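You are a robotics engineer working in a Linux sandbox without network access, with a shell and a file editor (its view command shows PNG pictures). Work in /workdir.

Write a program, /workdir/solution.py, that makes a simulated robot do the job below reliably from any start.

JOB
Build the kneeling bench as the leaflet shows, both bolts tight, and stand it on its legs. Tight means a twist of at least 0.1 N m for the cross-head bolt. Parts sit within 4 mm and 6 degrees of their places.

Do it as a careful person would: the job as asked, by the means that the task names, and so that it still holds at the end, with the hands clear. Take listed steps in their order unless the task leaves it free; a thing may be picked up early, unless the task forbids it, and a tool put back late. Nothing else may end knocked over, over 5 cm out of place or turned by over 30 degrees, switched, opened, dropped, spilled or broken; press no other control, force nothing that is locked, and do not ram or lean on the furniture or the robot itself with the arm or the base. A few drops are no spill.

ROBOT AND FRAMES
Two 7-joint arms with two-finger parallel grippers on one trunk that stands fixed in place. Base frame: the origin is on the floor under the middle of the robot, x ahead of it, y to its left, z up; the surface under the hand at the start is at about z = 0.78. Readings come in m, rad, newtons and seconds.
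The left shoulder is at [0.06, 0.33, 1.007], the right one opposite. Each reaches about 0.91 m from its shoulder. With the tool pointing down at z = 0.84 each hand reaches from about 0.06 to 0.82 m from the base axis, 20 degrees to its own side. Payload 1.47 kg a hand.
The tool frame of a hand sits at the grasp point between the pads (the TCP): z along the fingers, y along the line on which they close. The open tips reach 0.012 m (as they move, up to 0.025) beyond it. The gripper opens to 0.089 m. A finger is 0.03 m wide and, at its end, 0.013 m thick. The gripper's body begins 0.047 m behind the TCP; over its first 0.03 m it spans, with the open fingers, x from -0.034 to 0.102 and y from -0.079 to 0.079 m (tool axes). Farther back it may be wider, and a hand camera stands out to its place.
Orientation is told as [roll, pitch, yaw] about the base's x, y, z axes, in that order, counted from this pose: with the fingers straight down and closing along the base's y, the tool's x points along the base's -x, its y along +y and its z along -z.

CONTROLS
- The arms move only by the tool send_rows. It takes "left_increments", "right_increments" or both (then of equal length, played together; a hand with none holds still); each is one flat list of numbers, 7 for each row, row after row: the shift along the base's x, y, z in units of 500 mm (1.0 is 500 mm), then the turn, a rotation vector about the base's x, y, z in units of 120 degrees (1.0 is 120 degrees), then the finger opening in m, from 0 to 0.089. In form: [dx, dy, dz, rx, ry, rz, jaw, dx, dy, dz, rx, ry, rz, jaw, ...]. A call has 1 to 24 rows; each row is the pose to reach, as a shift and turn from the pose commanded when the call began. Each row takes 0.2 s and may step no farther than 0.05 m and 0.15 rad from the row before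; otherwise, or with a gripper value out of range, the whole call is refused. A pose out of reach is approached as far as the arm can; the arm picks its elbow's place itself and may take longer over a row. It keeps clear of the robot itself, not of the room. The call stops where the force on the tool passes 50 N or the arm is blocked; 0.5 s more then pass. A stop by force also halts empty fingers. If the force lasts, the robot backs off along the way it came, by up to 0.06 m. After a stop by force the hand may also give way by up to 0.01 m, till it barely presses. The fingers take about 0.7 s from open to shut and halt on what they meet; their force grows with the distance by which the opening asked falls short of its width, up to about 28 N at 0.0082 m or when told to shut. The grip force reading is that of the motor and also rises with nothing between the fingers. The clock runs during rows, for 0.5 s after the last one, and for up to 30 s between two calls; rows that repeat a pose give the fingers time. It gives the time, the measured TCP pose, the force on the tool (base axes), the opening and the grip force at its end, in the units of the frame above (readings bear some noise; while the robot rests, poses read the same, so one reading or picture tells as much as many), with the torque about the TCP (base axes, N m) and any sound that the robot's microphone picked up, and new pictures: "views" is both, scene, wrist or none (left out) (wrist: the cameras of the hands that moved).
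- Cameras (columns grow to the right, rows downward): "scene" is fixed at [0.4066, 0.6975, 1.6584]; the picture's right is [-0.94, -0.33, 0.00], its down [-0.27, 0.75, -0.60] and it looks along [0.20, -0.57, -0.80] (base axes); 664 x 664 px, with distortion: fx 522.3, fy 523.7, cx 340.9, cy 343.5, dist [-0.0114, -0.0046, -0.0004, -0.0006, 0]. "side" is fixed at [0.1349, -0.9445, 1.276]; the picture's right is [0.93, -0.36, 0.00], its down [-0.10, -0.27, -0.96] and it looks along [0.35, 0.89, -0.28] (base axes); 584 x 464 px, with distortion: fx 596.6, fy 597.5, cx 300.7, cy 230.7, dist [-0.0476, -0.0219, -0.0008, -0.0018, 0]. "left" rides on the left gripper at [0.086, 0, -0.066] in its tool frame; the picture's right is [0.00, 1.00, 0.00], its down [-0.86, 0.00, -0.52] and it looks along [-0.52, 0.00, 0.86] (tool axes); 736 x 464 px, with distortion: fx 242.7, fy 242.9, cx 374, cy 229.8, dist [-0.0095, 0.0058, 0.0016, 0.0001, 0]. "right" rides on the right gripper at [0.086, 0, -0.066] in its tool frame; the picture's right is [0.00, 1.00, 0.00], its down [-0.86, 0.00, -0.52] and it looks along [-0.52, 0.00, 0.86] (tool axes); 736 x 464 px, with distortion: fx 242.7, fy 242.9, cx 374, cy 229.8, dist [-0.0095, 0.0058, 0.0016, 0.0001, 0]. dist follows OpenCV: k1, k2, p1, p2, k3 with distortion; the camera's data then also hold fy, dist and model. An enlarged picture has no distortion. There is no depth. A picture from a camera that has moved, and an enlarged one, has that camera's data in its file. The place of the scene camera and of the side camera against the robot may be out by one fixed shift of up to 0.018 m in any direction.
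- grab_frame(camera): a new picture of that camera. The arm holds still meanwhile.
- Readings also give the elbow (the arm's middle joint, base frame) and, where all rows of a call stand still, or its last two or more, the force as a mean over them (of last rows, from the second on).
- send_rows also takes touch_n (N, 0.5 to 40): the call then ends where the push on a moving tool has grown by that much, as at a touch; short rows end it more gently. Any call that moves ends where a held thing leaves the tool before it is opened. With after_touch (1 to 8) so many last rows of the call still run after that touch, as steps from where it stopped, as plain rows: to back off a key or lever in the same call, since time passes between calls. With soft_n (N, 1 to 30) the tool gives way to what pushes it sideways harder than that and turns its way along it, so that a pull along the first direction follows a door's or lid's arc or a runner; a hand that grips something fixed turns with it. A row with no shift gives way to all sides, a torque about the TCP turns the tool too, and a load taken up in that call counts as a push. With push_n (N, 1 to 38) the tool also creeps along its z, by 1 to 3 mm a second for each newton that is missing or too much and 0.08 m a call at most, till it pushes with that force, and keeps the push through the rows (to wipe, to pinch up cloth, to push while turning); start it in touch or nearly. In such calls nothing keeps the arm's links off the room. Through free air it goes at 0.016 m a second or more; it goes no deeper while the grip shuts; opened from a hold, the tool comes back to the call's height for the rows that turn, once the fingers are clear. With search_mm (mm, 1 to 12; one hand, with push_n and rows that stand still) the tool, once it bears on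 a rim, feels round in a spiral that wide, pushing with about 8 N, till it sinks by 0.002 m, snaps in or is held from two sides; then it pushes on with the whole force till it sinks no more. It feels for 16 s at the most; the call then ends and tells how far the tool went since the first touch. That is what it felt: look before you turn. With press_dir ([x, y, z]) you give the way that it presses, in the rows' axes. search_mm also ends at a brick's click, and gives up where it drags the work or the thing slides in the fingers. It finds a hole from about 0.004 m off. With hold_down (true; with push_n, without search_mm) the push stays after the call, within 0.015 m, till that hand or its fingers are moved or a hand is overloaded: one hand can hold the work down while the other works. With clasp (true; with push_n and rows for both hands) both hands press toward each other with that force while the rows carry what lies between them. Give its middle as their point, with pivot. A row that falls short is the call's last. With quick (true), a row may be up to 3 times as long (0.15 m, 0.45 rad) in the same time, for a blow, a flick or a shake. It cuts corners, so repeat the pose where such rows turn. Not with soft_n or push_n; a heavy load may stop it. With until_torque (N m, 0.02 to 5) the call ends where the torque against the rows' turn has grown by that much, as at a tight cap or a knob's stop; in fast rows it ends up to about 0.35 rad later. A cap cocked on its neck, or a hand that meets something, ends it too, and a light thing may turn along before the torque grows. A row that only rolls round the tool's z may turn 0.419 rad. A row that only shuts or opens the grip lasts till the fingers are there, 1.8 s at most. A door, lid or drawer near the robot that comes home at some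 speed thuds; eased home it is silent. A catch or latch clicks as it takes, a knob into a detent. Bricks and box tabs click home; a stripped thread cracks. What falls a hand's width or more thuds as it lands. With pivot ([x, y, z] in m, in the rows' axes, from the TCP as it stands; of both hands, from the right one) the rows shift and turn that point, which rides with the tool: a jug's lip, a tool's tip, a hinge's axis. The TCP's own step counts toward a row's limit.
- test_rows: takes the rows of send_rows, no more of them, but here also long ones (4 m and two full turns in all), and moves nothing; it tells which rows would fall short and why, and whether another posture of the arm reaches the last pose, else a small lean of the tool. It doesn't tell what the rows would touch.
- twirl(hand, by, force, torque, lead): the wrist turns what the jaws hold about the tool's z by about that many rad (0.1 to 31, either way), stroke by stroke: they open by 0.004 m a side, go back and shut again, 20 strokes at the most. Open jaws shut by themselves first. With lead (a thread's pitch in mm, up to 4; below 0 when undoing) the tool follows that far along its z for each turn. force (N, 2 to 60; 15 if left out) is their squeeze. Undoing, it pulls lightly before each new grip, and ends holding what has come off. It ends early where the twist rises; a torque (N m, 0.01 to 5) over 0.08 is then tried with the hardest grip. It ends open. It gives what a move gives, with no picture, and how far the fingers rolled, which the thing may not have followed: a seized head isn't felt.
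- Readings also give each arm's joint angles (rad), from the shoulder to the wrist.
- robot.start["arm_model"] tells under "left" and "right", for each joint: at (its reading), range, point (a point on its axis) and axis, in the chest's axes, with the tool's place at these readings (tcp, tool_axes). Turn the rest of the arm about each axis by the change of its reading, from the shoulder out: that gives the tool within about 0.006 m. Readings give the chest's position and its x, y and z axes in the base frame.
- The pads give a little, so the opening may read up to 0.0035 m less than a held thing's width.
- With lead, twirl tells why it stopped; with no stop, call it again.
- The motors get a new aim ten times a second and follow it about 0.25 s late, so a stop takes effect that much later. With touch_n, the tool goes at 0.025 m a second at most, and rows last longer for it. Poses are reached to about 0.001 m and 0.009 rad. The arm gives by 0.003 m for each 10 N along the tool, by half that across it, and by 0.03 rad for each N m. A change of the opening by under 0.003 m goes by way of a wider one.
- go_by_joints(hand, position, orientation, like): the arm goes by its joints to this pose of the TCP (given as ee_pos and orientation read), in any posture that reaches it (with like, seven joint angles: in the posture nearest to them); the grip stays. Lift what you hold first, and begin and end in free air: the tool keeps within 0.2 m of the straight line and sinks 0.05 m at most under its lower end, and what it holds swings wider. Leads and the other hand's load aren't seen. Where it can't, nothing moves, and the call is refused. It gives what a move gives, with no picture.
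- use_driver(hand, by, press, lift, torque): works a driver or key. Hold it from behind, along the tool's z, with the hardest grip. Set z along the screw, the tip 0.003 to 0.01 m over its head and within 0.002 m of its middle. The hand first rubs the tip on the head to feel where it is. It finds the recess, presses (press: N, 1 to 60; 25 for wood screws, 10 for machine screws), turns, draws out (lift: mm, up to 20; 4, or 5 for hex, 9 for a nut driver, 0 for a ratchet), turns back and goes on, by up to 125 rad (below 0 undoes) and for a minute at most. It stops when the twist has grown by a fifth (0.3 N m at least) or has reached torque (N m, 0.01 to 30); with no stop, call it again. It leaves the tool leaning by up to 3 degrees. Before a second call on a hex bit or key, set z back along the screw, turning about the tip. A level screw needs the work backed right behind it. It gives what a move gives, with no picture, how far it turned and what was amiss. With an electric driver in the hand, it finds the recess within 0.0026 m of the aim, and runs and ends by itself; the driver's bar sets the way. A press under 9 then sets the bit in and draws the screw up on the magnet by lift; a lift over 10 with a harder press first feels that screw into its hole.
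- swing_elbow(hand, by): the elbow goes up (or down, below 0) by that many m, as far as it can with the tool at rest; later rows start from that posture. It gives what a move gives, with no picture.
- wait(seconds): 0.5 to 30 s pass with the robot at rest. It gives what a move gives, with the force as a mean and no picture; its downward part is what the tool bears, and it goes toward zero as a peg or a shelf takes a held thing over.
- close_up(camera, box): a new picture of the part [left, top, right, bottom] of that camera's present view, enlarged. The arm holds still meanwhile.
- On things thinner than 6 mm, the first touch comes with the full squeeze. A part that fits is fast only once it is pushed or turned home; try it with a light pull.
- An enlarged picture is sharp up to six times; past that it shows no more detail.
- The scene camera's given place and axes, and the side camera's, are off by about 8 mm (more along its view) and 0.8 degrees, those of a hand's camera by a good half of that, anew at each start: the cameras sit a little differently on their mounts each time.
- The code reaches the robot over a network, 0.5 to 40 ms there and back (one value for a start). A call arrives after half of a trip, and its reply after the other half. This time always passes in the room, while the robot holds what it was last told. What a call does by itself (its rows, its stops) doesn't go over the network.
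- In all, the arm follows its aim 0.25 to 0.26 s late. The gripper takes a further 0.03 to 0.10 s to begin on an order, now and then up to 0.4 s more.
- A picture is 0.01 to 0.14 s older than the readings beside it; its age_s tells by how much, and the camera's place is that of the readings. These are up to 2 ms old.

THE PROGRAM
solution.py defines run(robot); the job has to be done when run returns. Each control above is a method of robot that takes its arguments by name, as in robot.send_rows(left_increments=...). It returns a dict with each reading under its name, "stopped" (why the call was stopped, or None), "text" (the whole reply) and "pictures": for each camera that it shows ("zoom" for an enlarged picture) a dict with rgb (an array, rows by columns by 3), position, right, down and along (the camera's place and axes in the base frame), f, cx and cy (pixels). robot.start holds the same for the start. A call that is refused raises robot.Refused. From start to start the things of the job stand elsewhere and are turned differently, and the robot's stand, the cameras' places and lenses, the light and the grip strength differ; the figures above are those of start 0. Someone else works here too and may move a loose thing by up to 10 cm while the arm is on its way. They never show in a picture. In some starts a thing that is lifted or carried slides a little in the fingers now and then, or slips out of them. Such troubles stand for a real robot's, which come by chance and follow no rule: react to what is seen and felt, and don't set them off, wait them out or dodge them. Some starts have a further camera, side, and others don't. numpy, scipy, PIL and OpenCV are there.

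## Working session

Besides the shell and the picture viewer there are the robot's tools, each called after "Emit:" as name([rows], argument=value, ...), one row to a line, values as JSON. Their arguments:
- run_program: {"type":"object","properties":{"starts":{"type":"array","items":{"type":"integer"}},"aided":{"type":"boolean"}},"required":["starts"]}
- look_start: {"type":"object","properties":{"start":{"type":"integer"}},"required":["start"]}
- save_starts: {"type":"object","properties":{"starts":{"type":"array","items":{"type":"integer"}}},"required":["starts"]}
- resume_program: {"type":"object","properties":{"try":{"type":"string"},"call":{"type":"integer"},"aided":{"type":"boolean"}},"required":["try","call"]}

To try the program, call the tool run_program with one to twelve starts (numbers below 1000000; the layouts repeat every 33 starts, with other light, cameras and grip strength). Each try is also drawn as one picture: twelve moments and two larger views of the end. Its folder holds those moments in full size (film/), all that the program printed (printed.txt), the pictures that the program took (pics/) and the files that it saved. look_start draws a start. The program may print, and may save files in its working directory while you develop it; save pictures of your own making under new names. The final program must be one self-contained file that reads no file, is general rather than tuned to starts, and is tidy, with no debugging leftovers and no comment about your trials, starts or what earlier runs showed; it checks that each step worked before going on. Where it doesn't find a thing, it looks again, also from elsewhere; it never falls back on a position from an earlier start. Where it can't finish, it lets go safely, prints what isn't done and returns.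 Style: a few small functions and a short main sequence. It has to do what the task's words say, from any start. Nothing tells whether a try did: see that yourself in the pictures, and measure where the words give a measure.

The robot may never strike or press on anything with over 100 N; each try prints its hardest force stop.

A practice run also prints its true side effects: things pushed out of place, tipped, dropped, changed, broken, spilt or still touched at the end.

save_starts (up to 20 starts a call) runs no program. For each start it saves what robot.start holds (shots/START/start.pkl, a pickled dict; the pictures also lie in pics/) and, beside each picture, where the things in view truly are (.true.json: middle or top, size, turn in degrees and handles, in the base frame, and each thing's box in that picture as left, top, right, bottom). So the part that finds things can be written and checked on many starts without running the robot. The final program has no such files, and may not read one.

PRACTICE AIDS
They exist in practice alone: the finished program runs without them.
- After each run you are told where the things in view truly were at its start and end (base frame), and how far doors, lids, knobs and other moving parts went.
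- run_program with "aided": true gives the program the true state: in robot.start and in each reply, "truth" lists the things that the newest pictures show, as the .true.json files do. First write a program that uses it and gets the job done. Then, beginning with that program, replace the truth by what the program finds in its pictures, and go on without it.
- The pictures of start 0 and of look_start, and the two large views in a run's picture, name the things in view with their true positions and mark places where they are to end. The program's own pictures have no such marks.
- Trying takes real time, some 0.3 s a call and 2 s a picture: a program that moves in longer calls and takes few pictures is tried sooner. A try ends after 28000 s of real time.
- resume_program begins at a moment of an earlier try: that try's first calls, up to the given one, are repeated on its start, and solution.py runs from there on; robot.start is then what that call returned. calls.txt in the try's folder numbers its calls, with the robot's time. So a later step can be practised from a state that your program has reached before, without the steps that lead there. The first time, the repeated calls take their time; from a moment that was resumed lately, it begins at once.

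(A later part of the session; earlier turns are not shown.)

```bash
cd /workdir; cat src/a_geometry.py src/b_parts.py src/c_robot.py
```

```text
"""Builds the kneeling bench (legs, locking bar, two bolts) and stands it on its legs."""
import functools
import itertools
from collections import namedtuple

import cv2
import numpy as np
from scipy import ndimage
from scipy.optimize import least_squares
from scipy.spatial import ConvexHull
from scipy.spatial.transform import Rotation

TABLE = 0.78
X, Y, UP = np.eye(3)


class Trouble(Exception):
    """A step did not work out."""


# ---------------------------------------------------------------- geometry (m, rad)

def first(items):
    return items[0]


def turn(vector):
    return Rotation.from_rotvec(vector).as_matrix()


def turn_vector(matrix):
    return Rotation.from_matrix(matrix).as_rotvec()


def length(vectors):
    return np.sqrt(np.square(vectors).sum(-1))


def unit(vectors):
    return vectors / np.maximum(length(vectors), 1e-12)[..., None]


def cross(a, b):
    return a[..., [1, 2, 0]] * b[..., [2, 0, 1]] - a[..., [2, 0, 1]] * b[..., [1, 2, 0]]


def wrap(angle):
    return (angle + np.pi) % (2 * np.pi) - np.pi


def heading(vector):
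    return np.arctan2(vector[1], vector[0])


def at_height(point, z):
    return np.array([point[0], point[1], z])


class Pose:
    """A rigid frame; pose @ pose chains frames and pose @ points maps points out of it."""

    def __init__(self, p=(0, 0, 0), R=np.eye(3)):
        self.p, self.R = np.array(p, float), np.array(R, float)

    def __matmul__(self, other):
        if isinstance(other, Pose):
            return Pose(self @ other.p, self.R @ other.R)
        return np.asarray(other, float) @ self.R.T + self.p

    def __add__(self, shift):
        return Pose(self.p + shift, self.R)

    x = property(lambda self: self.R[:, 0])
    y = property(lambda self: self.R[:, 1])
    z = property(lambda self: self.R[:, 2])
    inv = property(lambda self: Pose(-self.p @ self.R, self.R.T))

    def at_height(self, z):
        return Pose(at_height(self.p, z), self.R)

    def turned(self, vector, pivot):
        R = turn(vector)
        return Pose(pivot + R @ (self.p - pivot), R @ self.R)

    def near(self, other, tolerance):
        return length(self.p - other.p) < tolerance and length(turn_vector(self.R @ other.R.T)) < 6 * tolerance


def flat(point=(0, 0, 0), yaw=0.0):
    return Pose(point, turn(UP * yaw))


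def glide(start, goal, speed, spin=0.0, pivot=None):
    """Poses, one a row, from start to goal; spin is the part of the turn made about the vertical."""
    swing = turn_vector(goal.R @ (turn(UP * spin) @ start.R).T)
    arm = np.zeros(3) if pivot is None else start.inv @ pivot
    shift, angle = goal @ arm - start @ arm, abs(spin) + length(swing)
    rows = max((length(shift) + angle * length(arm)) / (0.2 * speed), angle / min(0.13, speed), 1e-3)
    steps = np.ones(int(np.ceil(rows)))
    if len(steps) > 2:
        steps = np.r_[0.4, steps, 0.4]
    parts = np.cumsum(steps)[:, None] / steps.sum()
    turns = turn(parts * swing) @ turn(parts * UP * spin) @ start.R
    return [Pose(start @ arm + part * shift - R @ arm, R) for part, R in zip(parts, turns)]


def box(*limits):
    """A box as its middle and three half edges, from its limits (or half sizes) along x, y and z."""
    limits = np.array([limit if np.ndim(limit) else (-limit, limit) for limit in limits], float)
    return np.vstack([limits.mean(1), np.diag(np.abs(limits[:, 1] - limits[:, 0]) / 2)])


def placed(boxes, pose):
    boxes = np.reshape(boxes, (-1, 4, 3)) @ pose.R.T
    boxes[:, 0] += pose.p
    return boxes


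def gaps(movers, obstacles):
    """For each obstacle box, how far it is at least from the nearest moving box (at most 0.05)."""
    apart = movers[:, None, 0] - obstacles[None, :, 0]
    spans = np.abs(movers[:, 1:]).sum(1)[:, None] + np.abs(obstacles[:, 1:]).sum(1)[None]
    i, j = np.nonzero((np.abs(apart) - spans).max(2) < 0.05)
    edges = np.concatenate([movers[i, 1:], obstacles[j, 1:]], 1)
    across = cross(edges[:, :3, None], edges[:, None, 3:]).reshape(-1, 9, 3)
    axes = unit(np.concatenate([edges, across + 1e-9 * edges[:, :1]], 1))
    between = np.abs(axes @ apart[i, j, :, None])[..., 0] - np.abs(axes @ edges.transpose(0, 2, 1)).sum(2)
    result = np.full(len(obstacles), 0.05)
    np.minimum.at(result, j, between.max(1))
    return result


# ---------------------------------------------------------------- the things of the job

def edges(corners, rounding, spacing):
    """Points along the edges of a convex body less its rounding, each with its tangent and its faces' normals."""
    corners = np.array(corners, float)
    hull, rows = ConvexHull(corners - rounding * np.sign(corners - corners.mean(0))), []
    for (i, k), j in np.ndenumerate(hull.neighbors):
        normals = hull.equations[[i, j], :3]
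        a, b = hull.points[np.delete(hull.simplices[i], k)]
        if i < j and normals[0] @ normals[1] < 0.999:
            count = int(np.ceil(np.sqrt(length(b - a) / spacing)))
            rows += [[a + (b - a) * (n + 0.5) / count, unit(b - a), *normals] for n in range(count)]
    return np.array(rows)


def corners_of(boxes):
    boxes = np.reshape(boxes, (-1, 4, 3))
    return (boxes[:, :1] + np.array(list(itertools.product((-1, 1), repeat=3))) @ boxes[:, 1:]).reshape(-1, 3)


def rod(*rings, open_top=False):
    """The edges of a round body through rings of some radius and height."""
    angles = np.linspace(0, 2 * np.pi, 16, endpoint=False)
    rows = edges([(r * np.cos(a), r * np.sin(a), z) for a in angles for r, z in rings], 0, 0.001)
    return rows[rows[:, 2:, 2].max(1) < 0.99] if open_top else rows


def rims(hollow, *frames):
    """The edges round a hollow's top, for each frame that has one in its x-y plane: points, tangents and normals."""
    rows = hollow[(hollow[:, 2, 2] > 0.99) != (hollow[:, 3, 2] > 0.99)]
    rows[:, 2:] = UP
    return np.concatenate([placed(rows, frame) for frame in frames])


def pit(half_x, half_y):
    return edges(corners_of(box(half_x, half_y, (-0.01, 0))), 0, 0.001)


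# The seat's frame lies on its upturned face, x to the robot's left and y toward the robot.
SEAT_TOP, LEG_FOOT, DRIVER_TIP = TABLE + 0.02, TABLE + 0.014, TABLE + 0.006
SLOT_DEPTH, LEG_FACE = 0.012, 0.009
SLOTS = np.array([[-0.16, 0, -SLOT_DEPTH], [0.16, 0, -SLOT_DEPTH]])
INSERTS = np.array([[-0.085, 0, 0], [0.085, 0, 0]])
BAR_HOLES = INSERTS + UP * 0.009
MORTISE, BAR_RESTS = 0.020, 0.019
BOLT_LOOSE, BOLT_TIGHT = 0.0375, 0.032

# boxes: for keeping clear; turns: like poses about z; lead: the point that enters an opening first;
# slip: how far it may move in the fingers (across, down, in pitch); rests: the ways it may come to rest.
Kind = namedtuple("Kind", "name boxes looks turns lead slip rests", defaults=(None, 1, (0, 0, 0), None, ()))
# tone: weights for the logarithms of red, green and blue that give a high sum on the thing and a low one on the table.
Looks = namedtuple("Looks", "edges rounding tone marks least", defaults=(np.zeros((0, 4, 3)), 0.3))
CHERRY, RED, YELLOW, GREEN, STEEL, DARK = np.float32([(16, -24, 8), (2, -2, 0), (-3, 6, -3), (-4, 4, 0), (-4, 0, 4), (-3, -3, -3)])

SEAT_BOX, BAR_BOX, DRIVER_BOX = box(0.21, 0.08, (-0.02, 0)), box(0.183, 0.018, 0.009), box(0.021, 0.021, (0.11, 0.22))
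LEG_CORNERS = [(x, y, z) for x in (-0.009, 0.009) for y, z in ((-0.065, 0), (0.065, 0), (0.065, 0.156), (-0.065, 0.174))]
BAR_CORNERS = corners_of([box(0.171, 0.018, 0.009), box(0.183, 0.015, 0.006)])
SLOT_RIMS = rims(pit(0.0095, 0.0655), *(Pose(at_height(slot, 0)) for slot in SLOTS))
MORTISE_RIMS = rims(pit(0.01, 0.019), *(Pose([side * LEG_FACE, 0, 0.032], turn(side * Y * np.pi / 2)) for side in (-1, 1)))
HOLE_RIMS = rims(rod((0.0033, -0.01), (0.0033, 0)), *map(Pose, BAR_HOLES))
BOLT_EDGES = np.concatenate([rod((0.0046, 0), (0.0054, -0.001), (0.0054, -0.004)),
                             rod((0.0029, -0.012), (0.0029, -0.0375), (0.0015, -0.039), open_top=True)])


ON_SIDE, STANDING = np.radians(95.9), np.radians(172.1)
PROFILE = np.array([(0, y, z) for y, z in ((0.08, 0), (-0.08, 0), (0.08, -0.02), (-0.08, -0.02),
                                           (0.065, 0.144), (-0.065, 0.162))])


def rolled(angle, clear=0.0):
    """The seat's frame with the bench rolled toward the robot by an angle, centred over a place on the table."""
    R = turn(-angle * X)
    outline = PROFILE @ R.T
    return Pose([0, -(outline[:, 1].min() + outline[:, 1].max()) / 2, clear - outline[:, 2].min()], R)


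def lying(*ways):
    """Poses on the table and on the seat, for each height above them and turn about y."""
    return tuple(Pose(UP * (level + height), turn(Y * angle)) for height, angle in ways for level in (TABLE, SEAT_TOP))


SEAT = Kind("seat", [SEAT_BOX], Looks(edges(corners_of(SEAT_BOX), 0.003, 0.0005), 0.003, CHERRY, SLOT_RIMS),
            2, rests=tuple(rolled(angle) + UP * TABLE for angle in (0, ON_SIDE, STANDING)))
LEG = Kind("leg", [box(0.009, 0.065, (0, 0.174))], Looks(edges(LEG_CORNERS, 0.0015, 0.0003), 0.0015, CHERRY, MORTISE_RIMS),
           1, (0, 0.065, 0), (0.015, 0.03, 0.2), lying((0, 0), (0.009, np.pi / 2), (0.009, -np.pi / 2)))
BAR = Kind("locking bar", [BAR_BOX], Looks(edges(BAR_CORNERS, 0.001, 0.0005), 0.001, CHERRY, HOLE_RIMS),
           2, (0.183, 0, 0), (0.006, 0.008, 0.15), lying((0.009, 0)))
BOLT = Kind("bolt", [box(0.0045, 0.0045, (-0.039, 0))], Looks(BOLT_EDGES, 0, STEEL),
            24, (0, 0, -0.039), (0.0004, 0.005, 0.25), lying((0.039, 0), (0.0056, 1.5)))
DRIVER = Kind("electric driver", [DRIVER_BOX], Looks(edges(corners_of(DRIVER_BOX), 0.006, 0.0003), 0.006, RED),
              4, (0, 0, 0), (0.001, 0.02, 0.1), lying((0.021, np.pi / 2)))
BIT = Kind("bit", [box(0.013, 0.013, (0.086, 0.11)), box(0.004, 0.004, (0, 0.086))],
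           Looks(rod((0.0008, 0), (0.0025, 0.004), (0.0025, 0.018), open_top=True), 0, DARK))
HAND_DRIVER = Kind("hand driver", [box(0.016, 0.016, (0, 0.19))], Looks(rod((0.014, 0.12), (0.014, 0.186)), 0, YELLOW), 24)
TOOL_BLOCK = Kind("tool block", [box(0.095, 0.035, (0, 0.07))])
HOLDER = Kind("leg holder", [box(0.095, 0.08, (0, 0.03))])
MAT = Kind("mat", [box(0.305, 0.09, (0, 0.125))],
           Looks(edges(corners_of(box(0.305, 0.085, (0.03, 0.05))), 0, 0.002), 0, GREEN, least=0.15), 2)
TABLE_TOP = Kind("table", [box(1.5, 1.5, (-0.1, 0))])


class Part:
    """A thing on the table, or one that rides on a carrier: a hand or the seat."""

    def __init__(self, kind, pose):
        self.kind, self.lost = kind, False
        self.put(pose)

    def put(self, pose, carrier=None):
        self.carrier, self.local = carrier, carrier.pose.inv @ pose if carrier else pose

    pose = property(lambda self: self.carrier.pose @ self.local if self.carrier else self.local)
    boxes = property(lambda self: placed(self.kind.boxes, self.pose))
    middle = property(lambda self: self.boxes[0, 0])
    size = property(lambda self: length(self.kind.boxes[0][1:]).max())
    fitted = property(lambda self: isinstance(self.carrier, Part))

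    def goes_with(self, thing):
        return thing is self or thing is self.carrier or (isinstance(self.carrier, Part) and self.carrier.goes_with(thing))

    def alike(self, pose):
        """The poses in which the part looks and fits the same as in this one."""
        return [pose @ flat(yaw=2 * np.pi * k / self.kind.turns) for k in range(self.kind.turns)]


# ---------------------------------------------------------------- the robot
# Tool axes: z along the fingers, y along their closing, x toward the hand's camera.

DOWNWARD = np.diag([-1.0, 1.0, -1.0])
MOUNT = np.array([0.0864, 0.0, -0.0661])
SHOULDERS = {"left": np.array([0.06, 0.33, 1.007]), "right": np.array([0.06, -0.33, 1.007])}
UPPER_ARM, FOREARM, WRIST_LENGTH, WRIST_OFFSET = 0.298, 0.351, 0.247, 0.076
TRUNK = np.array([box((-0.1, 0.17), (side * 0.22, side * 0.44), (0.7, 1.35)) for side in (-1, 1)])
OPEN, FINGERTIP, FINGER_HALF = 0.089, 0.0245, 0.016


def tool_down(point, yaw, lean=0.0):
    """Fingers down with the camera toward yaw; lean tips the fingers toward the camera's side."""
    return Pose(point, turn(UP * (yaw + np.pi)) @ DOWNWARD @ turn(Y * lean))


def tool_yaw(pose):
    """The camera's side of the tool, once the tool is swung straight down."""
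    swing = unit(cross(pose.z, -UP)) * np.arccos(np.clip(-pose.z[2], -1, 1))
    return heading(turn(swing) @ pose.x)


@functools.lru_cache
def gripper_boxes(jaw):
    boxes = [box(0.036, 0.054, (-0.155, -0.047)), box((-0.062, -0.035), 0.019, (-0.125, -0.083)),
             box((0.035, 0.113), 0.02, (-0.135, -0.066)), box(0.046, 0.046, (-0.3, -0.155))]
    for thick, along in ((0.013, (-0.015, FINGERTIP)), (0.026, (-0.035, -0.015)), (0.038, (-0.09, -0.033))):
        boxes += [box(FINGER_HALF, (side * jaw / 2, side * (jaw / 2 + thick)), along) for side in (-1, 1)]
    return np.array(boxes)


class View:
    """A picture and its camera."""

    def __init__(self, picture, shift=np.zeros(3), fix=np.zeros(6), in_front=np.zeros((0, 4, 3))):
        self.rgb, self.in_front = picture["rgb"], in_front
        axes = np.array([picture["right"], picture["down"], picture["along"]]).T
        self.mounted = Pose(picture["position"] - shift, Rotation.from_matrix(axes).as_matrix())
        self.f = np.array([picture["f"], picture.get("fy", picture["f"])])
        self.centre = np.array([picture["cx"], picture["cy"]])
        self.dist = picture.get("dist", np.zeros(5))
        self.size = np.array(self.rgb.shape[1::-1])
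        self.adjust(fix)

    def adjust(self, fix):
        self.camera = self.mounted @ Pose(fix[:3], turn(fix[3:]))

    def pixels(self, points):
        local = (np.asarray(points) - self.camera.p) @ self.camera.R
        n = np.clip(local[..., :2] / np.maximum(local[..., 2:], 1e-6), -2.5, 2.5)
        k1, k2, p1, p2, k3 = self.dist
        a, b = n[..., 0], n[..., 1]
        r2 = np.minimum(a * a + b * b, 4.0)
        skew = np.stack([2 * p1 * a * b + p2 * (r2 + 2 * a * a), p1 * (r2 + 2 * b * b) + 2 * p2 * a * b], -1)
        return (n * (1 + r2 * (k1 + r2 * (k2 + r2 * k3)))[..., None] + skew) * self.f + self.centre

    def colours(self):
        return np.log(cv2.GaussianBlur(self.rgb.astype(np.float32), (0, 0), 0.7) + 6)

    def table_tone(self, tone):
        """A tone's value on the table, which is the least red of the woods in the picture."""
        colours = self.colours[::4, ::4].reshape(-1, 3)
        steps = -np.diff(colours)
        wood = colours[np.all((steps > 0.15) & (steps < 0.9), axis=1)] if steps.max() > 0.15 else colours
        return np.median(wood[wood @ CHERRY <= np.median(wood @ CHERRY)] @ tone)

    def shows(self, points, blockers):
        """Which points lie in the picture, hidden neither by the gripper nor by other boxes."""
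        boxes, pixels = np.concatenate([self.in_front, blockers]), self.pixels(points)
        axes = boxes[:, 1:] / np.square(boxes[:, 1:]).sum(2, keepdims=True)
        start = np.einsum("bij,bj->bi", axes, self.camera.p - boxes[:, 0])
        step = np.tensordot(points - self.camera.p, axes, (-1, 2)) + 1e-12
        enter, leave = ((-np.sign(step) - start) / step).max(-1), ((np.sign(step) - start) / step).min(-1)
        hidden = ((enter < leave) & (enter < 0.995) & (enter > 0.02)).any(-1)
        return ~hidden & np.all((pixels >= 3) & (pixels < self.size - 4), axis=-1)

    def sample(self, image, points, outside=np.nan):
        """The image's values at a two-dimensional array of points in the room."""
        grid = self.pixels(points).astype(np.float32)
        return cv2.remap(image, grid[..., 0], grid[..., 1], cv2.INTER_LINEAR,
                         borderMode=cv2.BORDER_CONSTANT, borderValue=(outside,) * 3)


class Hand:
    """One arm with its gripper and camera."""

    def __init__(self, rig, side):
        self.rig, self.side, self.shoulder = rig, side, SHOULDERS[side]
        self.sign = 1 if side == "left" else -1
        self.jaw = self.wide = min(self.opening, OPEN)
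        self.fix, self.shifts = np.zeros(6), []
        self.lens = View(rig.reading["pictures"][side])
        self.mount = Pose(MOUNT, self.pose.R.T @ self.lens.camera.R)
        self.rest = tool_down([0.3, self.sign * 0.55, 1.15], self.sign * 1.0)

    def read(self, name):
        return np.array(self.rig.reading[f"{self.side}_{name}"])

    opening = property(lambda self: float(self.read("opening")))
    other = property(lambda self: next(hand for hand in self.rig.hands if hand is not self))
    held = property(lambda self: next((part for part in self.rig.parts if part.carrier is self), None))

    @property
    def pose(self):
        return Pose(self.read("ee_pos"), Rotation.from_euler("xyz", self.read("orientation")).as_matrix() @ DOWNWARD)

    def wrist(self, pose):
        """The wrist joint's place, counted from the shoulder."""
        arm = pose.p - WRIST_LENGTH * pose.z - self.shoulder
        return arm - WRIST_OFFSET * unit(arm - (arm @ pose.z) * pose.z)

    def roll(self, pose):
        """About the last joint's angle at a pose: 0 with the camera on the far side."""
        return wrap(tool_yaw(pose) - heading(self.wrist(pose)))

    def spare_reach(self, pose):
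        """How far the wrist is from the nearer of its outer and inner limits."""
        distance = length(self.wrist(pose))
        return min(UPPER_ARM + FOREARM - distance, distance - 0.14)

    def drawn_in(self, pose, spare=0.02):
        """The pose, brought level toward the shoulder until it is in reach."""
        while length(self.wrist(pose)) > UPPER_ARM + FOREARM - spare and length(self.wrist(pose)[:2]) > 0.1:
            pose = pose + -0.005 * unit(at_height(self.wrist(pose), 0))
        return pose

    def boxes(self, pose, jaw):
        """The room that the gripper and the forearm take up, with the elbow only half raised."""
        wrist = self.wrist(pose)
        along = (UPPER_ARM ** 2 - FOREARM ** 2 + wrist @ wrist) / (2 * length(wrist))
        elbow = along * unit(wrist) + UP * 0.5 * np.sqrt(max(UPPER_ARM ** 2 - along ** 2, 0))
        half, side = (wrist - elbow) / 2, unit(cross(wrist - elbow, UP + 1e-6))
        forearm = [self.shoulder + elbow + half, half, 0.045 * side, 0.045 * cross(unit(half), side)]
        return np.concatenate([placed(gripper_boxes(jaw), pose), [forearm]])

    def obstacles(self, without):
        """All things but those that go with this hand or a part, and the other arm if a load keeps it in place."""
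        arm = [self.other.boxes(self.other.pose, self.other.opening)] if self.other.held not in (None, without) else []
        return np.concatenate([self.rig.boxes(without), *arm])

    def spin_to(self, goal):
        """The turn about the vertical to a goal that stays within the last joint's range."""
        joint = self.sign * self.read("joint angles")[6]
        roll = joint + wrap(self.roll(self.pose) - joint)
        return self.roll(goal) - roll + wrap(heading(self.wrist(goal)) - heading(self.wrist(self.pose)))

    def rows(self, poses):
        now = self.pose
        return {f"{self.side}_increments": [
            float(value) for pose in poses for value in
            (*(pose.p - now.p) / 0.5, *turn_vector(pose.R @ now.R.T) / np.radians(120), self.jaw)]}

    def follow(self, poses, **options):
        """Play the poses; true if a touch ended them. Any other stop is trouble."""
        while poses:
            count = 1
            while count < min(24, len(poses)) and length(turn_vector(poses[count].R @ self.pose.R.T)) < 2.9:
                count += 1
            reply = self.rig.call("send_rows", **self.rows(poses[:count]), **options)
            stopped = reply["stopped"]
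            if stopped and "touch_n" in options and "as much as was asked" in stopped:
                return True
            if stopped or ("out of reach" in reply["text"] and not self.pose.near(poses[count - 1], 0.008)):
                raise Trouble(f"the {self.side} arm stopped: {stopped or 'out of reach'}")
            poses = poses[count:]
            if poses:
                poses = glide(self.pose, poses[0], 0.24)[:-1] + poses
        return False

    def move(self, goal, speed=0.1, pivot=None, **options):
        return self.follow(glide(self.pose, goal, speed, pivot=pivot), **options)

    def shift(self, offset, speed=0.1, **options):
        return self.move(self.pose + offset, speed, **options)

    def settle(self, goal, point=None):
        """Go to a nearby pose, then shift until the tool, or a point that goes with it, is where it should be."""
        arm = np.zeros(3) if point is None else goal.inv @ point
        if not self.pose.near(goal, 0.0012):
            self.move(goal, 0.06)
        error = goal @ arm - self.pose @ arm
        if np.abs(error).max() > 0.0006:
            self.shift(0.9 * error)

    def grip(self, jaw):
        self.jaw = jaw
        self.follow([self.pose])

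    def look(self, points=None, margin=0.0):
        """A picture from this hand, enlarged round the points if there are any."""
        if points is None:
            picture = self.rig.robot.grab_frame(camera=self.side)["pictures"][self.side]
        else:
            self.lens.camera, size = self.pose @ self.mount, self.lens.size
            pixels = self.lens.pixels(np.atleast_2d(points))
            pad = margin * self.lens.f[0] / length(np.atleast_2d(points) - self.lens.camera.p)[:, None]
            low, high = (pixels - pad).min(0), (pixels + pad).max(0)
            half = np.clip(((high - low) / size).max(), 1 / 6, 0.98) * size / 2
            middle = np.clip((low + high) / 2, half, size - half)
            corners = [int(value) for value in (*(middle - half), *(middle + half))]
            picture = self.rig.robot.close_up(camera=self.side, box=corners)["pictures"]["zoom"]
        self.shifts.append(picture["position"] - self.pose @ MOUNT)
        return View(picture, np.median(self.shifts[-15:], axis=0), self.fix, self.boxes(self.pose, self.opening))


class Rig:
    """The robot with its latest readings, and the things that it knows of."""

    def __init__(self, robot):
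        self.robot, self.reading = robot, robot.start
        self.hands = [Hand(self, side) for side in SHOULDERS]
        self.parts = [Part(TABLE_TOP, flat(UP * TABLE))]
        self.front = self.driver_home = None
        self.tight = []

    seat = property(lambda self: self.one(SEAT))

    def call(self, name, **arguments):
        self.reading = getattr(self.robot, name)(**arguments)
        return self.reading

    def all(self, kind):
        return [part for part in self.parts if part.kind is kind]

    def one(self, kind):
        return self.all(kind)[0]

    def fitted(self, kind):
        return [part for part in self.all(kind) if part.fitted]

    def boxes(self, without=None):
        """The boxes of all things but those that go with a hand or part."""
        return np.concatenate([part.boxes for part in self.parts if not (without and part.goes_with(without))])

    def riders(self, carrier):
        """The boxes of all that goes with a hand or part, in its own frame."""
        boxes = [part.boxes for part in self.parts if part.goes_with(carrier)]
        return placed(np.concatenate(boxes or [np.zeros((0, 4, 3))]), carrier.pose.inv)
```

```bash
cd /workdir; cat src/d_plan.py src/e_fit.py
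```

```text
# ---------------------------------------------------------------- choosing grips and ways

TRAVEL, CARRY = 1.05, TABLE + 0.04
Grip = namedtuple("Grip", "pose cost width jaw")
Plan = namedtuple("Plan", "cost hand grip ways")


def pinch(point, yaw, lean, width, jaw, aside=0.0, frame=Pose()):
    """A grip whose lowest fingertip corner is level with a point that lies aside in the pads."""
    tool = tool_down((0, 0, 0), yaw, lean)
    rise = FINGER_HALF * abs(np.sin(lean)) + aside * np.sin(lean)
    return Grip(frame @ (tool + (point + UP * rise - tool @ [aside, 0, FINGERTIP])), 8 * lean ** 2, width, jaw)


def strain(hand, poses, jaw, obstacles):
    """How awkward some poses are for a hand; infinite if one is out of reach or touches something."""
    reach = np.array([hand.spare_reach(pose) for pose in poses])
    roll = np.abs([hand.roll(pose) for pose in poses])
    if reach.min() < 0.005 or roll.max() > 2.7:
        return np.inf
    free = gaps(np.concatenate([hand.boxes(pose, jaw) for pose in poses]), obstacles)
    if free.min() < 0.0015:
        return np.inf
    return (0.02 / reach.min()) ** 2 + (roll.max() / 2.3) ** 4 + np.sum((0.008 / free) ** 2)


def best_ways(hand, part, grip, stations, budget=np.inf):
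    """One way (a list of the part's poses) from each station, such that a grip suits them all; after their cost."""
    others, chains = hand.obstacles(part), [(0.0, [], None)]
    for station in stations:
        longer = []
        for way in station:
            poses = [pose @ grip.pose for pose in way]
            own = strain(hand, poses, grip.jaw, others)
            yaw = hand.roll(poses[0]) + heading(hand.wrist(poses[0]))
            longer.append(min(((cost + own + (0.1 * (yaw - last) ** 2 if ways else 0), ways + [way], yaw)
                               for cost, ways, last in chains), key=first))
        chains = [chain for chain in longer if chain[0] < budget]
        if not chains:
            return np.inf, None
    return min(chains, key=first)[:2]


def choose(rig, part, grips, rise, *stations, source=None):
    """The hand and grip that serve best to take a part and then at all stations, each of which offers several ways."""
    hands, starts = rig.hands, upright_ways(part, source or part.pose, rise)
    if part.carrier and not source:
        starts = starts[:1]
        if not part.fitted:
            hands, starts = [part.carrier], [[part.pose]]
            grips = [Grip(part.local.inv, 0, part.carrier.opening, part.carrier.wide)]
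    best = Plan(np.inf, None, None, None)
    for grip, hand in itertools.product(sorted(grips, key=lambda grip: grip.cost), hands):
        if grip.cost < best.cost:
            extra, ways = best_ways(hand, part, grip, (starts, *stations), best.cost - grip.cost)
            if ways:
                best = Plan(grip.cost + extra, hand, grip, ways)
    return best


def upright_ways(part, pose, rise):
    return [[alike, alike + UP * rise / 2, alike + UP * rise] for alike in part.alike(pose)]


def crowding(rig, part, pose):
    """How close a part would come to other things in a pose; infinite if it would touch them."""
    free = gaps(placed(part.kind.boxes, pose), rig.boxes(part))
    return np.sum((0.01 / free) ** 2) if free.min() > 0.005 else np.inf


def detours():
    """Ways round things, cheapest first: extra height, a midpoint's shift, the turn's share on reaching and leaving it."""
    sides = [np.zeros(3)] + [far * flat(yaw=k * np.pi / 4).x for far in (0.08, 0.16, 0.26, 0.36) for k in range(8)]
    shares = {(0.5, 0.5): 0, (0, 0): 0.03, (1, 1): 0.03, (0, 1): 0.08}
    options = itertools.product((0, 0.015, 0.035, 0.06, 0.1, 0.14, 0.175, 0.23), sides, shares)
    return sorted(options, key=lambda option: 2.5 * option[0] + length(option[1]) + shares[option[2]])


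def route(hand, goal):
    """Poses that take a hand to a goal, in reach and clear of all things, with its load over the table."""
    rig, start = hand.rig, hand.pose
    load, obstacles = rig.riders(hand), hand.obstacles(hand)

    def room(pose):
        carried = placed(load, pose)
        free = gaps(np.concatenate([hand.boxes(pose, hand.jaw), carried]), obstacles)
        if not len(load):
            return free
        return np.r_[free, gaps(carried, TRUNK), 0.07 - (rig.front.inv @ carried[0, 0])[1]]

    if len(load):
        hanging = placed(load, start)
        floor = CARRY + start.p[2] - (hanging[:, 0, 2] - np.abs(hanging[:, 1:, 2]).sum(1)).min()
    else:
        floor = TRAVEL if length((goal.p - start.p)[:2]) > 0.12 else max(start.p[2], goal.p[2])
    at_ends = np.minimum(room(start), room(goal)) - 0.002
    spin, speed = hand.spin_to(goal), 0.12 if len(load) else 0.22
    swing = turn_vector(goal.R @ (turn(UP * spin) @ start.R).T)
    for margin, (rise, side, shares) in itertools.product((0.018, 0.008), detours()):
        over, onto = (hand.drawn_in(end.at_height(max(end.p[2], floor + rise)), 0.004) for end in (start, goal))
        middle = [hand.drawn_in(Pose((over.p + onto.p) / 2 + side, turn(share * swing) @ turn(UP * share * spin) @ start.R))
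                  for share in shares]
        stops, spins = [start, over, *middle, onto, goal], spin * np.diff([0, 0, *shares, 1, 1])
        poses = [pose for a, b, part in zip(stops, stops[1:], spins) if not a.near(b, 1e-4)
                 for pose in glide(a, b, speed, part)]
        mixed = [pose for k in (3, 1, 5, 0, 2, 4) for pose in poses[k::6]]
        if all(hand.spare_reach(pose) > 0 and np.all(room(pose) >= np.minimum(margin, at_ends)) for pose in mixed):
            return poses
    raise Trouble(f"no free way for the {hand.side} hand")


def park(hand):
    if not hand.held and not hand.pose.near(hand.rest, 0.03):
        hand.follow(route(hand, hand.rest))


def travel(hand, goal):
    park(hand.other)
    hand.follow(route(hand, goal))


# ---------------------------------------------------------------- fitting a thing's outline to pictures

def silhouette(view, part, motion, blockers):
    """The visible points of a part's outline and marks once it is moved, with the directions that lead out."""
    looks, pose = part.kind.looks, motion @ part.pose
    points, tangents, *faces = placed(looks.edges, pose).transpose(1, 0, 2)
    rays = unit(points - view.camera.p)
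    outward = unit(cross(tangents, rays))
    outward *= np.sign((outward * (faces[0] + faces[1])).sum(1))[:, None]
    keep = (faces[0] * rays).sum(1) * (faces[1] * rays).sum(1) < 0
    points, outward = (points + looks.rounding * outward)[keep], outward[keep]
    marks, tangents, normals, _ = placed(looks.marks, pose).transpose(1, 0, 2)
    rays = unit(marks - view.camera.p)
    keep = (normals * rays).sum(1) < -0.2
    points, outward = np.r_[points, marks[keep]], np.r_[outward, unit(cross(tangents, rays))[keep]]
    keep = view.shows(points, blockers)
    return points[keep], outward[keep]


def edge_profiles(view, points, outward, reach, tone):
    """How much each place on lines across the outline looks like an edge (of a tone, if given); with the steps."""
    steps = np.maximum(reach / 44, 0.6 * length(points - view.camera.p) / view.f[0])
    lines = points[:, None] + (steps[:, None] * np.arange(-48, 49))[..., None] * outward[:, None]
    colours = view.sample(view.colours, lines)
    drop = np.nan_to_num(ndimage.correlate1d(colours, [0.2, 0.4, 0.4, 0, -0.4, -0.4, -0.2], axis=1))
    contrast = length(drop) / 0.2
    if tone is None:
        return contrast / (0.6 + contrast), steps
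    return 0.6 * (drop @ tone) / (1 + np.abs(drop @ tone)) + 0.4 * contrast / (1 + contrast), steps


@functools.lru_cache
def trial_moves(count):
    """Trial weights for so many motions: none, each motion by itself, and a fixed scatter of mixtures."""
    single = (np.linspace(-1, 1, 16)[:, None, None] * np.eye(count)).reshape(-1, count)
    scatter = np.random.default_rng(0).uniform(-1, 1, (400 * count, count))
    return np.concatenate([np.zeros((1, count)), single, scatter, scatter[::3] / 2])


def fit(rig, views, parts, motions, pivot, rounds=9, toned=False):
    """Move parts together until their outlines lie on edges in the pictures; gives the motion and its match.

    Each row of motions is the farthest shift and turn (about a pivot) to try in one direction."""
    motion, trials = Pose(), trial_moves(len(motions))
    for scale in 0.62 ** np.arange(rounds):
        score, count = np.zeros(len(trials)), 0
        for view, part in itertools.product(views, parts):
            others = [placed(other.boxes, motion) if other in parts else other.boxes
                      for other in rig.parts[1:] if other is not part]
            points, outward = silhouette(view, part, motion, np.concatenate(others + [np.zeros((0, 4, 3))]))
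            if len(points):
                slopes = scale * np.c_[outward, cross(points - motion @ pivot, outward)] @ motions.T
                tone = part.kind.looks.tone if toned else None
                table, steps = edge_profiles(view, points, outward, np.abs(slopes).sum(1), tone)
                slack = np.median(np.abs(slopes).sum(1) / steps) / 7
                table = ndimage.gaussian_filter1d(ndimage.maximum_filter1d(table, 1 + 2 * int(slack)), 0.3 + slack / 2)
                places = (trials @ (slopes / steps[:, None]).T + 48 + 97 * np.arange(len(points))).astype(np.float32)
                whole, table = places.astype(int), table.ravel()
                score += (table[whole] + (places - whole) * (table[whole + 1] - table[whole])).sum(1)
                count += len(points)
        best = np.argmax(score - 0.002 * count * scale * length(trials))
        step = scale * trials[best] @ motions
        motion = motion.turned(step[3:], motion @ pivot) + step[:3]
    return motion, score[best] / (count + 10)


def shifts(*vectors):
    return np.c_[vectors, np.zeros((len(vectors), 3))]


def turns(*vectors):
    return np.c_[np.zeros((len(vectors), 3)), vectors]


def level_motions(reach, spin):
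    return np.r_[shifts(X * reach, Y * reach), turns(UP * spin)]


def all_motions(reach, swing):
    return np.r_[shifts(*np.eye(3) * reach), turns(*np.eye(3) * swing)]


def grid(frame, half, step):
    """Points on a frame's x-y plane, with rows along x."""
    xs, ys = (np.arange(-round(h / step), round(h / step) + 1) * step for h in np.broadcast_to(half, 2))
    return frame.p + xs[:, None, None] * frame.x + ys[None, :, None] * frame.y


def edge_field(views, points, tone, blockers):
    """What the views show on a level grid: the tone, its fall and the contrast's axis (as complex numbers)."""
    field, seen = np.zeros((3, *points.shape[:2]), np.complex64), 1
    for view in views:
        colours = view.sample(view.colours, points)
        shown = view.shows(points[::3, ::3], blockers).repeat(3, 0).repeat(3, 1)
        colours[~shown[:len(points), :points.shape[1]]] = np.nan
        falls = np.gradient(cv2.GaussianBlur(colours, (5, 5), 0.9), axis=(0, 1))
        fall = -3 * np.nan_to_num(falls[0] + 1j * falls[1])
        toned, contrast = fall @ tone, np.square(fall / 0.2).sum(2)
        excess = np.nan_to_num(colours @ tone - view.table_tone(tone))
        field += [np.clip(np.minimum(excess - 0.5, 8 - excess), 0, 1),
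                  0.6 * toned / (1 + np.abs(toned)), 0.4 * contrast / (1 + np.abs(contrast))]
        seen = seen + ~np.isnan(colours[..., 0])
    return field / seen


def top_rim(part):
    """The height of the rim of a part's top face, and as complex numbers its points and their ways outward."""
    points, tangents, *faces = placed(part.kind.looks.edges, part.pose).transpose(1, 0, 2)
    keep = (faces[0][:, 2] > 0.3) != (faces[1][:, 2] > 0.3)
    outward = unit(cross(tangents, UP))
    outward *= np.sign((outward * (faces[0] + faces[1])).sum(1))[:, None]
    places = points + part.kind.looks.rounding * outward - part.middle
    return points[keep, 2].mean(), places[keep] @ [1, 1j, 0], outward[keep] @ [1, 1j, 0]


def guesses(rig, views, part, area, half, count):
    """The likeliest poses for a part, shifted and turned about the vertical within an area."""
    height, rim, outward = top_rim(part)
    step = np.clip(min(np.abs(rim).max() / 6, np.abs(rim).min() / 2), 0.0015, 0.004)
    pad = int(np.abs(rim).max() / step) + 5
    points = grid(area.at_height(height), np.add(half, pad * step), step)
    field = edge_field(views, points, part.kind.looks.tone, rig.boxes(part)[1:])
    field = ndimage.gaussian_filter(np.array([field[0].real, *field[1:].real, *field[1:].imag]), (0, 0.8, 0.8))
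    points, best, best_yaw = points[pad:-pad, pad:-pad], -1.0, 0.0

    def shifted(layers, place):
        i, j = (pad + round(value / step) for value in (place.real, place.imag))
        return layers[..., i:i + points.shape[0], j:j + points.shape[1]]

    for yaw in np.arange(-np.pi / 2, np.pi / 2, 1.5 / (pad - 2)) if np.ptp(np.abs(rim)) > step else [0]:
        spin, score = np.exp(1j * (yaw - heading(area.x))), 0
        for way in np.unique(np.round(outward, 1)):
            ways = np.array([way * spin, (way * spin) ** 2])
            response = np.tensordot(np.float32([*ways.real, *ways.imag]), field[1:], 1)
            score = score + sum(shifted(response, place * spin) for place in rim[np.round(outward, 1) == way])
        inside, outside = (np.mean([shifted(field[0], place * spin) for place in places[::3]], axis=0)
                           for places in (0.6 * rim, rim + 3 * step * outward))
        score *= np.maximum(inside - 0.7 * outside, 0)
        best, best_yaw = np.maximum(best, score), np.where(score > best, yaw, best_yaw)
    peaks = np.argwhere(best == ndimage.maximum_filter(best, 7))
    peaks = sorted(map(tuple, peaks), key=lambda peak: -best[peak])[:count]
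    return [(best[peak] / len(rim), part.pose.turned(UP * best_yaw[peak], part.middle) + at_height(points[peak] - part.middle, 0))
            for peak in peaks]


def refit(rig, views, part, motions, rounds=9, toned=False):
    """Fit a part, with all that rides on it, and leave it there; gives the match."""
    group = [part] + [other for other in rig.parts if other.carrier is part and other.kind is not BIT]
    motion, match = fit(rig, views, group, motions, part.middle, rounds, toned)
    part.put(motion @ part.pose, part.carrier)
    return match


def revise(rig, views, part, fine, coarse, pivot):
    """Fit a part by fine motions, and by coarse ones too where that matches clearly better; gives match and choice."""
    motion, match = fit(rig, views, [part], fine, pivot)
    part.put(motion @ part.pose, part.carrier)
    motion, wider = fit(rig, views, [part], coarse, pivot, 12)
    if wider > match + 0.02:
        part.put(motion @ part.pose, part.carrier)
    return max(match, wider), wider > match + 0.02


def search(rig, views, part, rests, area, half):
    """Put a part where the views show it best, resting in one of some ways within an area; true if it is there."""
    found = [(0.0, part.pose)]
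    others = np.concatenate([other.boxes for other in rig.parts if other.kind.looks and not other.goes_with(part)]
                            + [np.zeros((0, 4, 3))])
    for rest in rests:
        part.put(rest)
        for score, guess in guesses(rig, views, part, area, half, 5):
            for yaw in (0, np.pi) if part.kind.turns % 2 or abs(rest.z[2]) < 0.5 else (0,):
                part.put(guess.turned(UP * yaw, guess @ part.kind.boxes[0][0]))
                match = refit(rig, views, part, level_motions(0.01, 0.012 / part.size), 5, toned=True)
                if np.all(gaps(part.boxes, others) > -0.006):
                    found.append((match * np.cbrt(score), part.pose))
    part.put(max(found, key=first)[1])
    match = refit(rig, views, part, level_motions(0.005, 0.008 / part.size), toned=True)
    return len(found) > 1 and match > part.kind.looks.least
```

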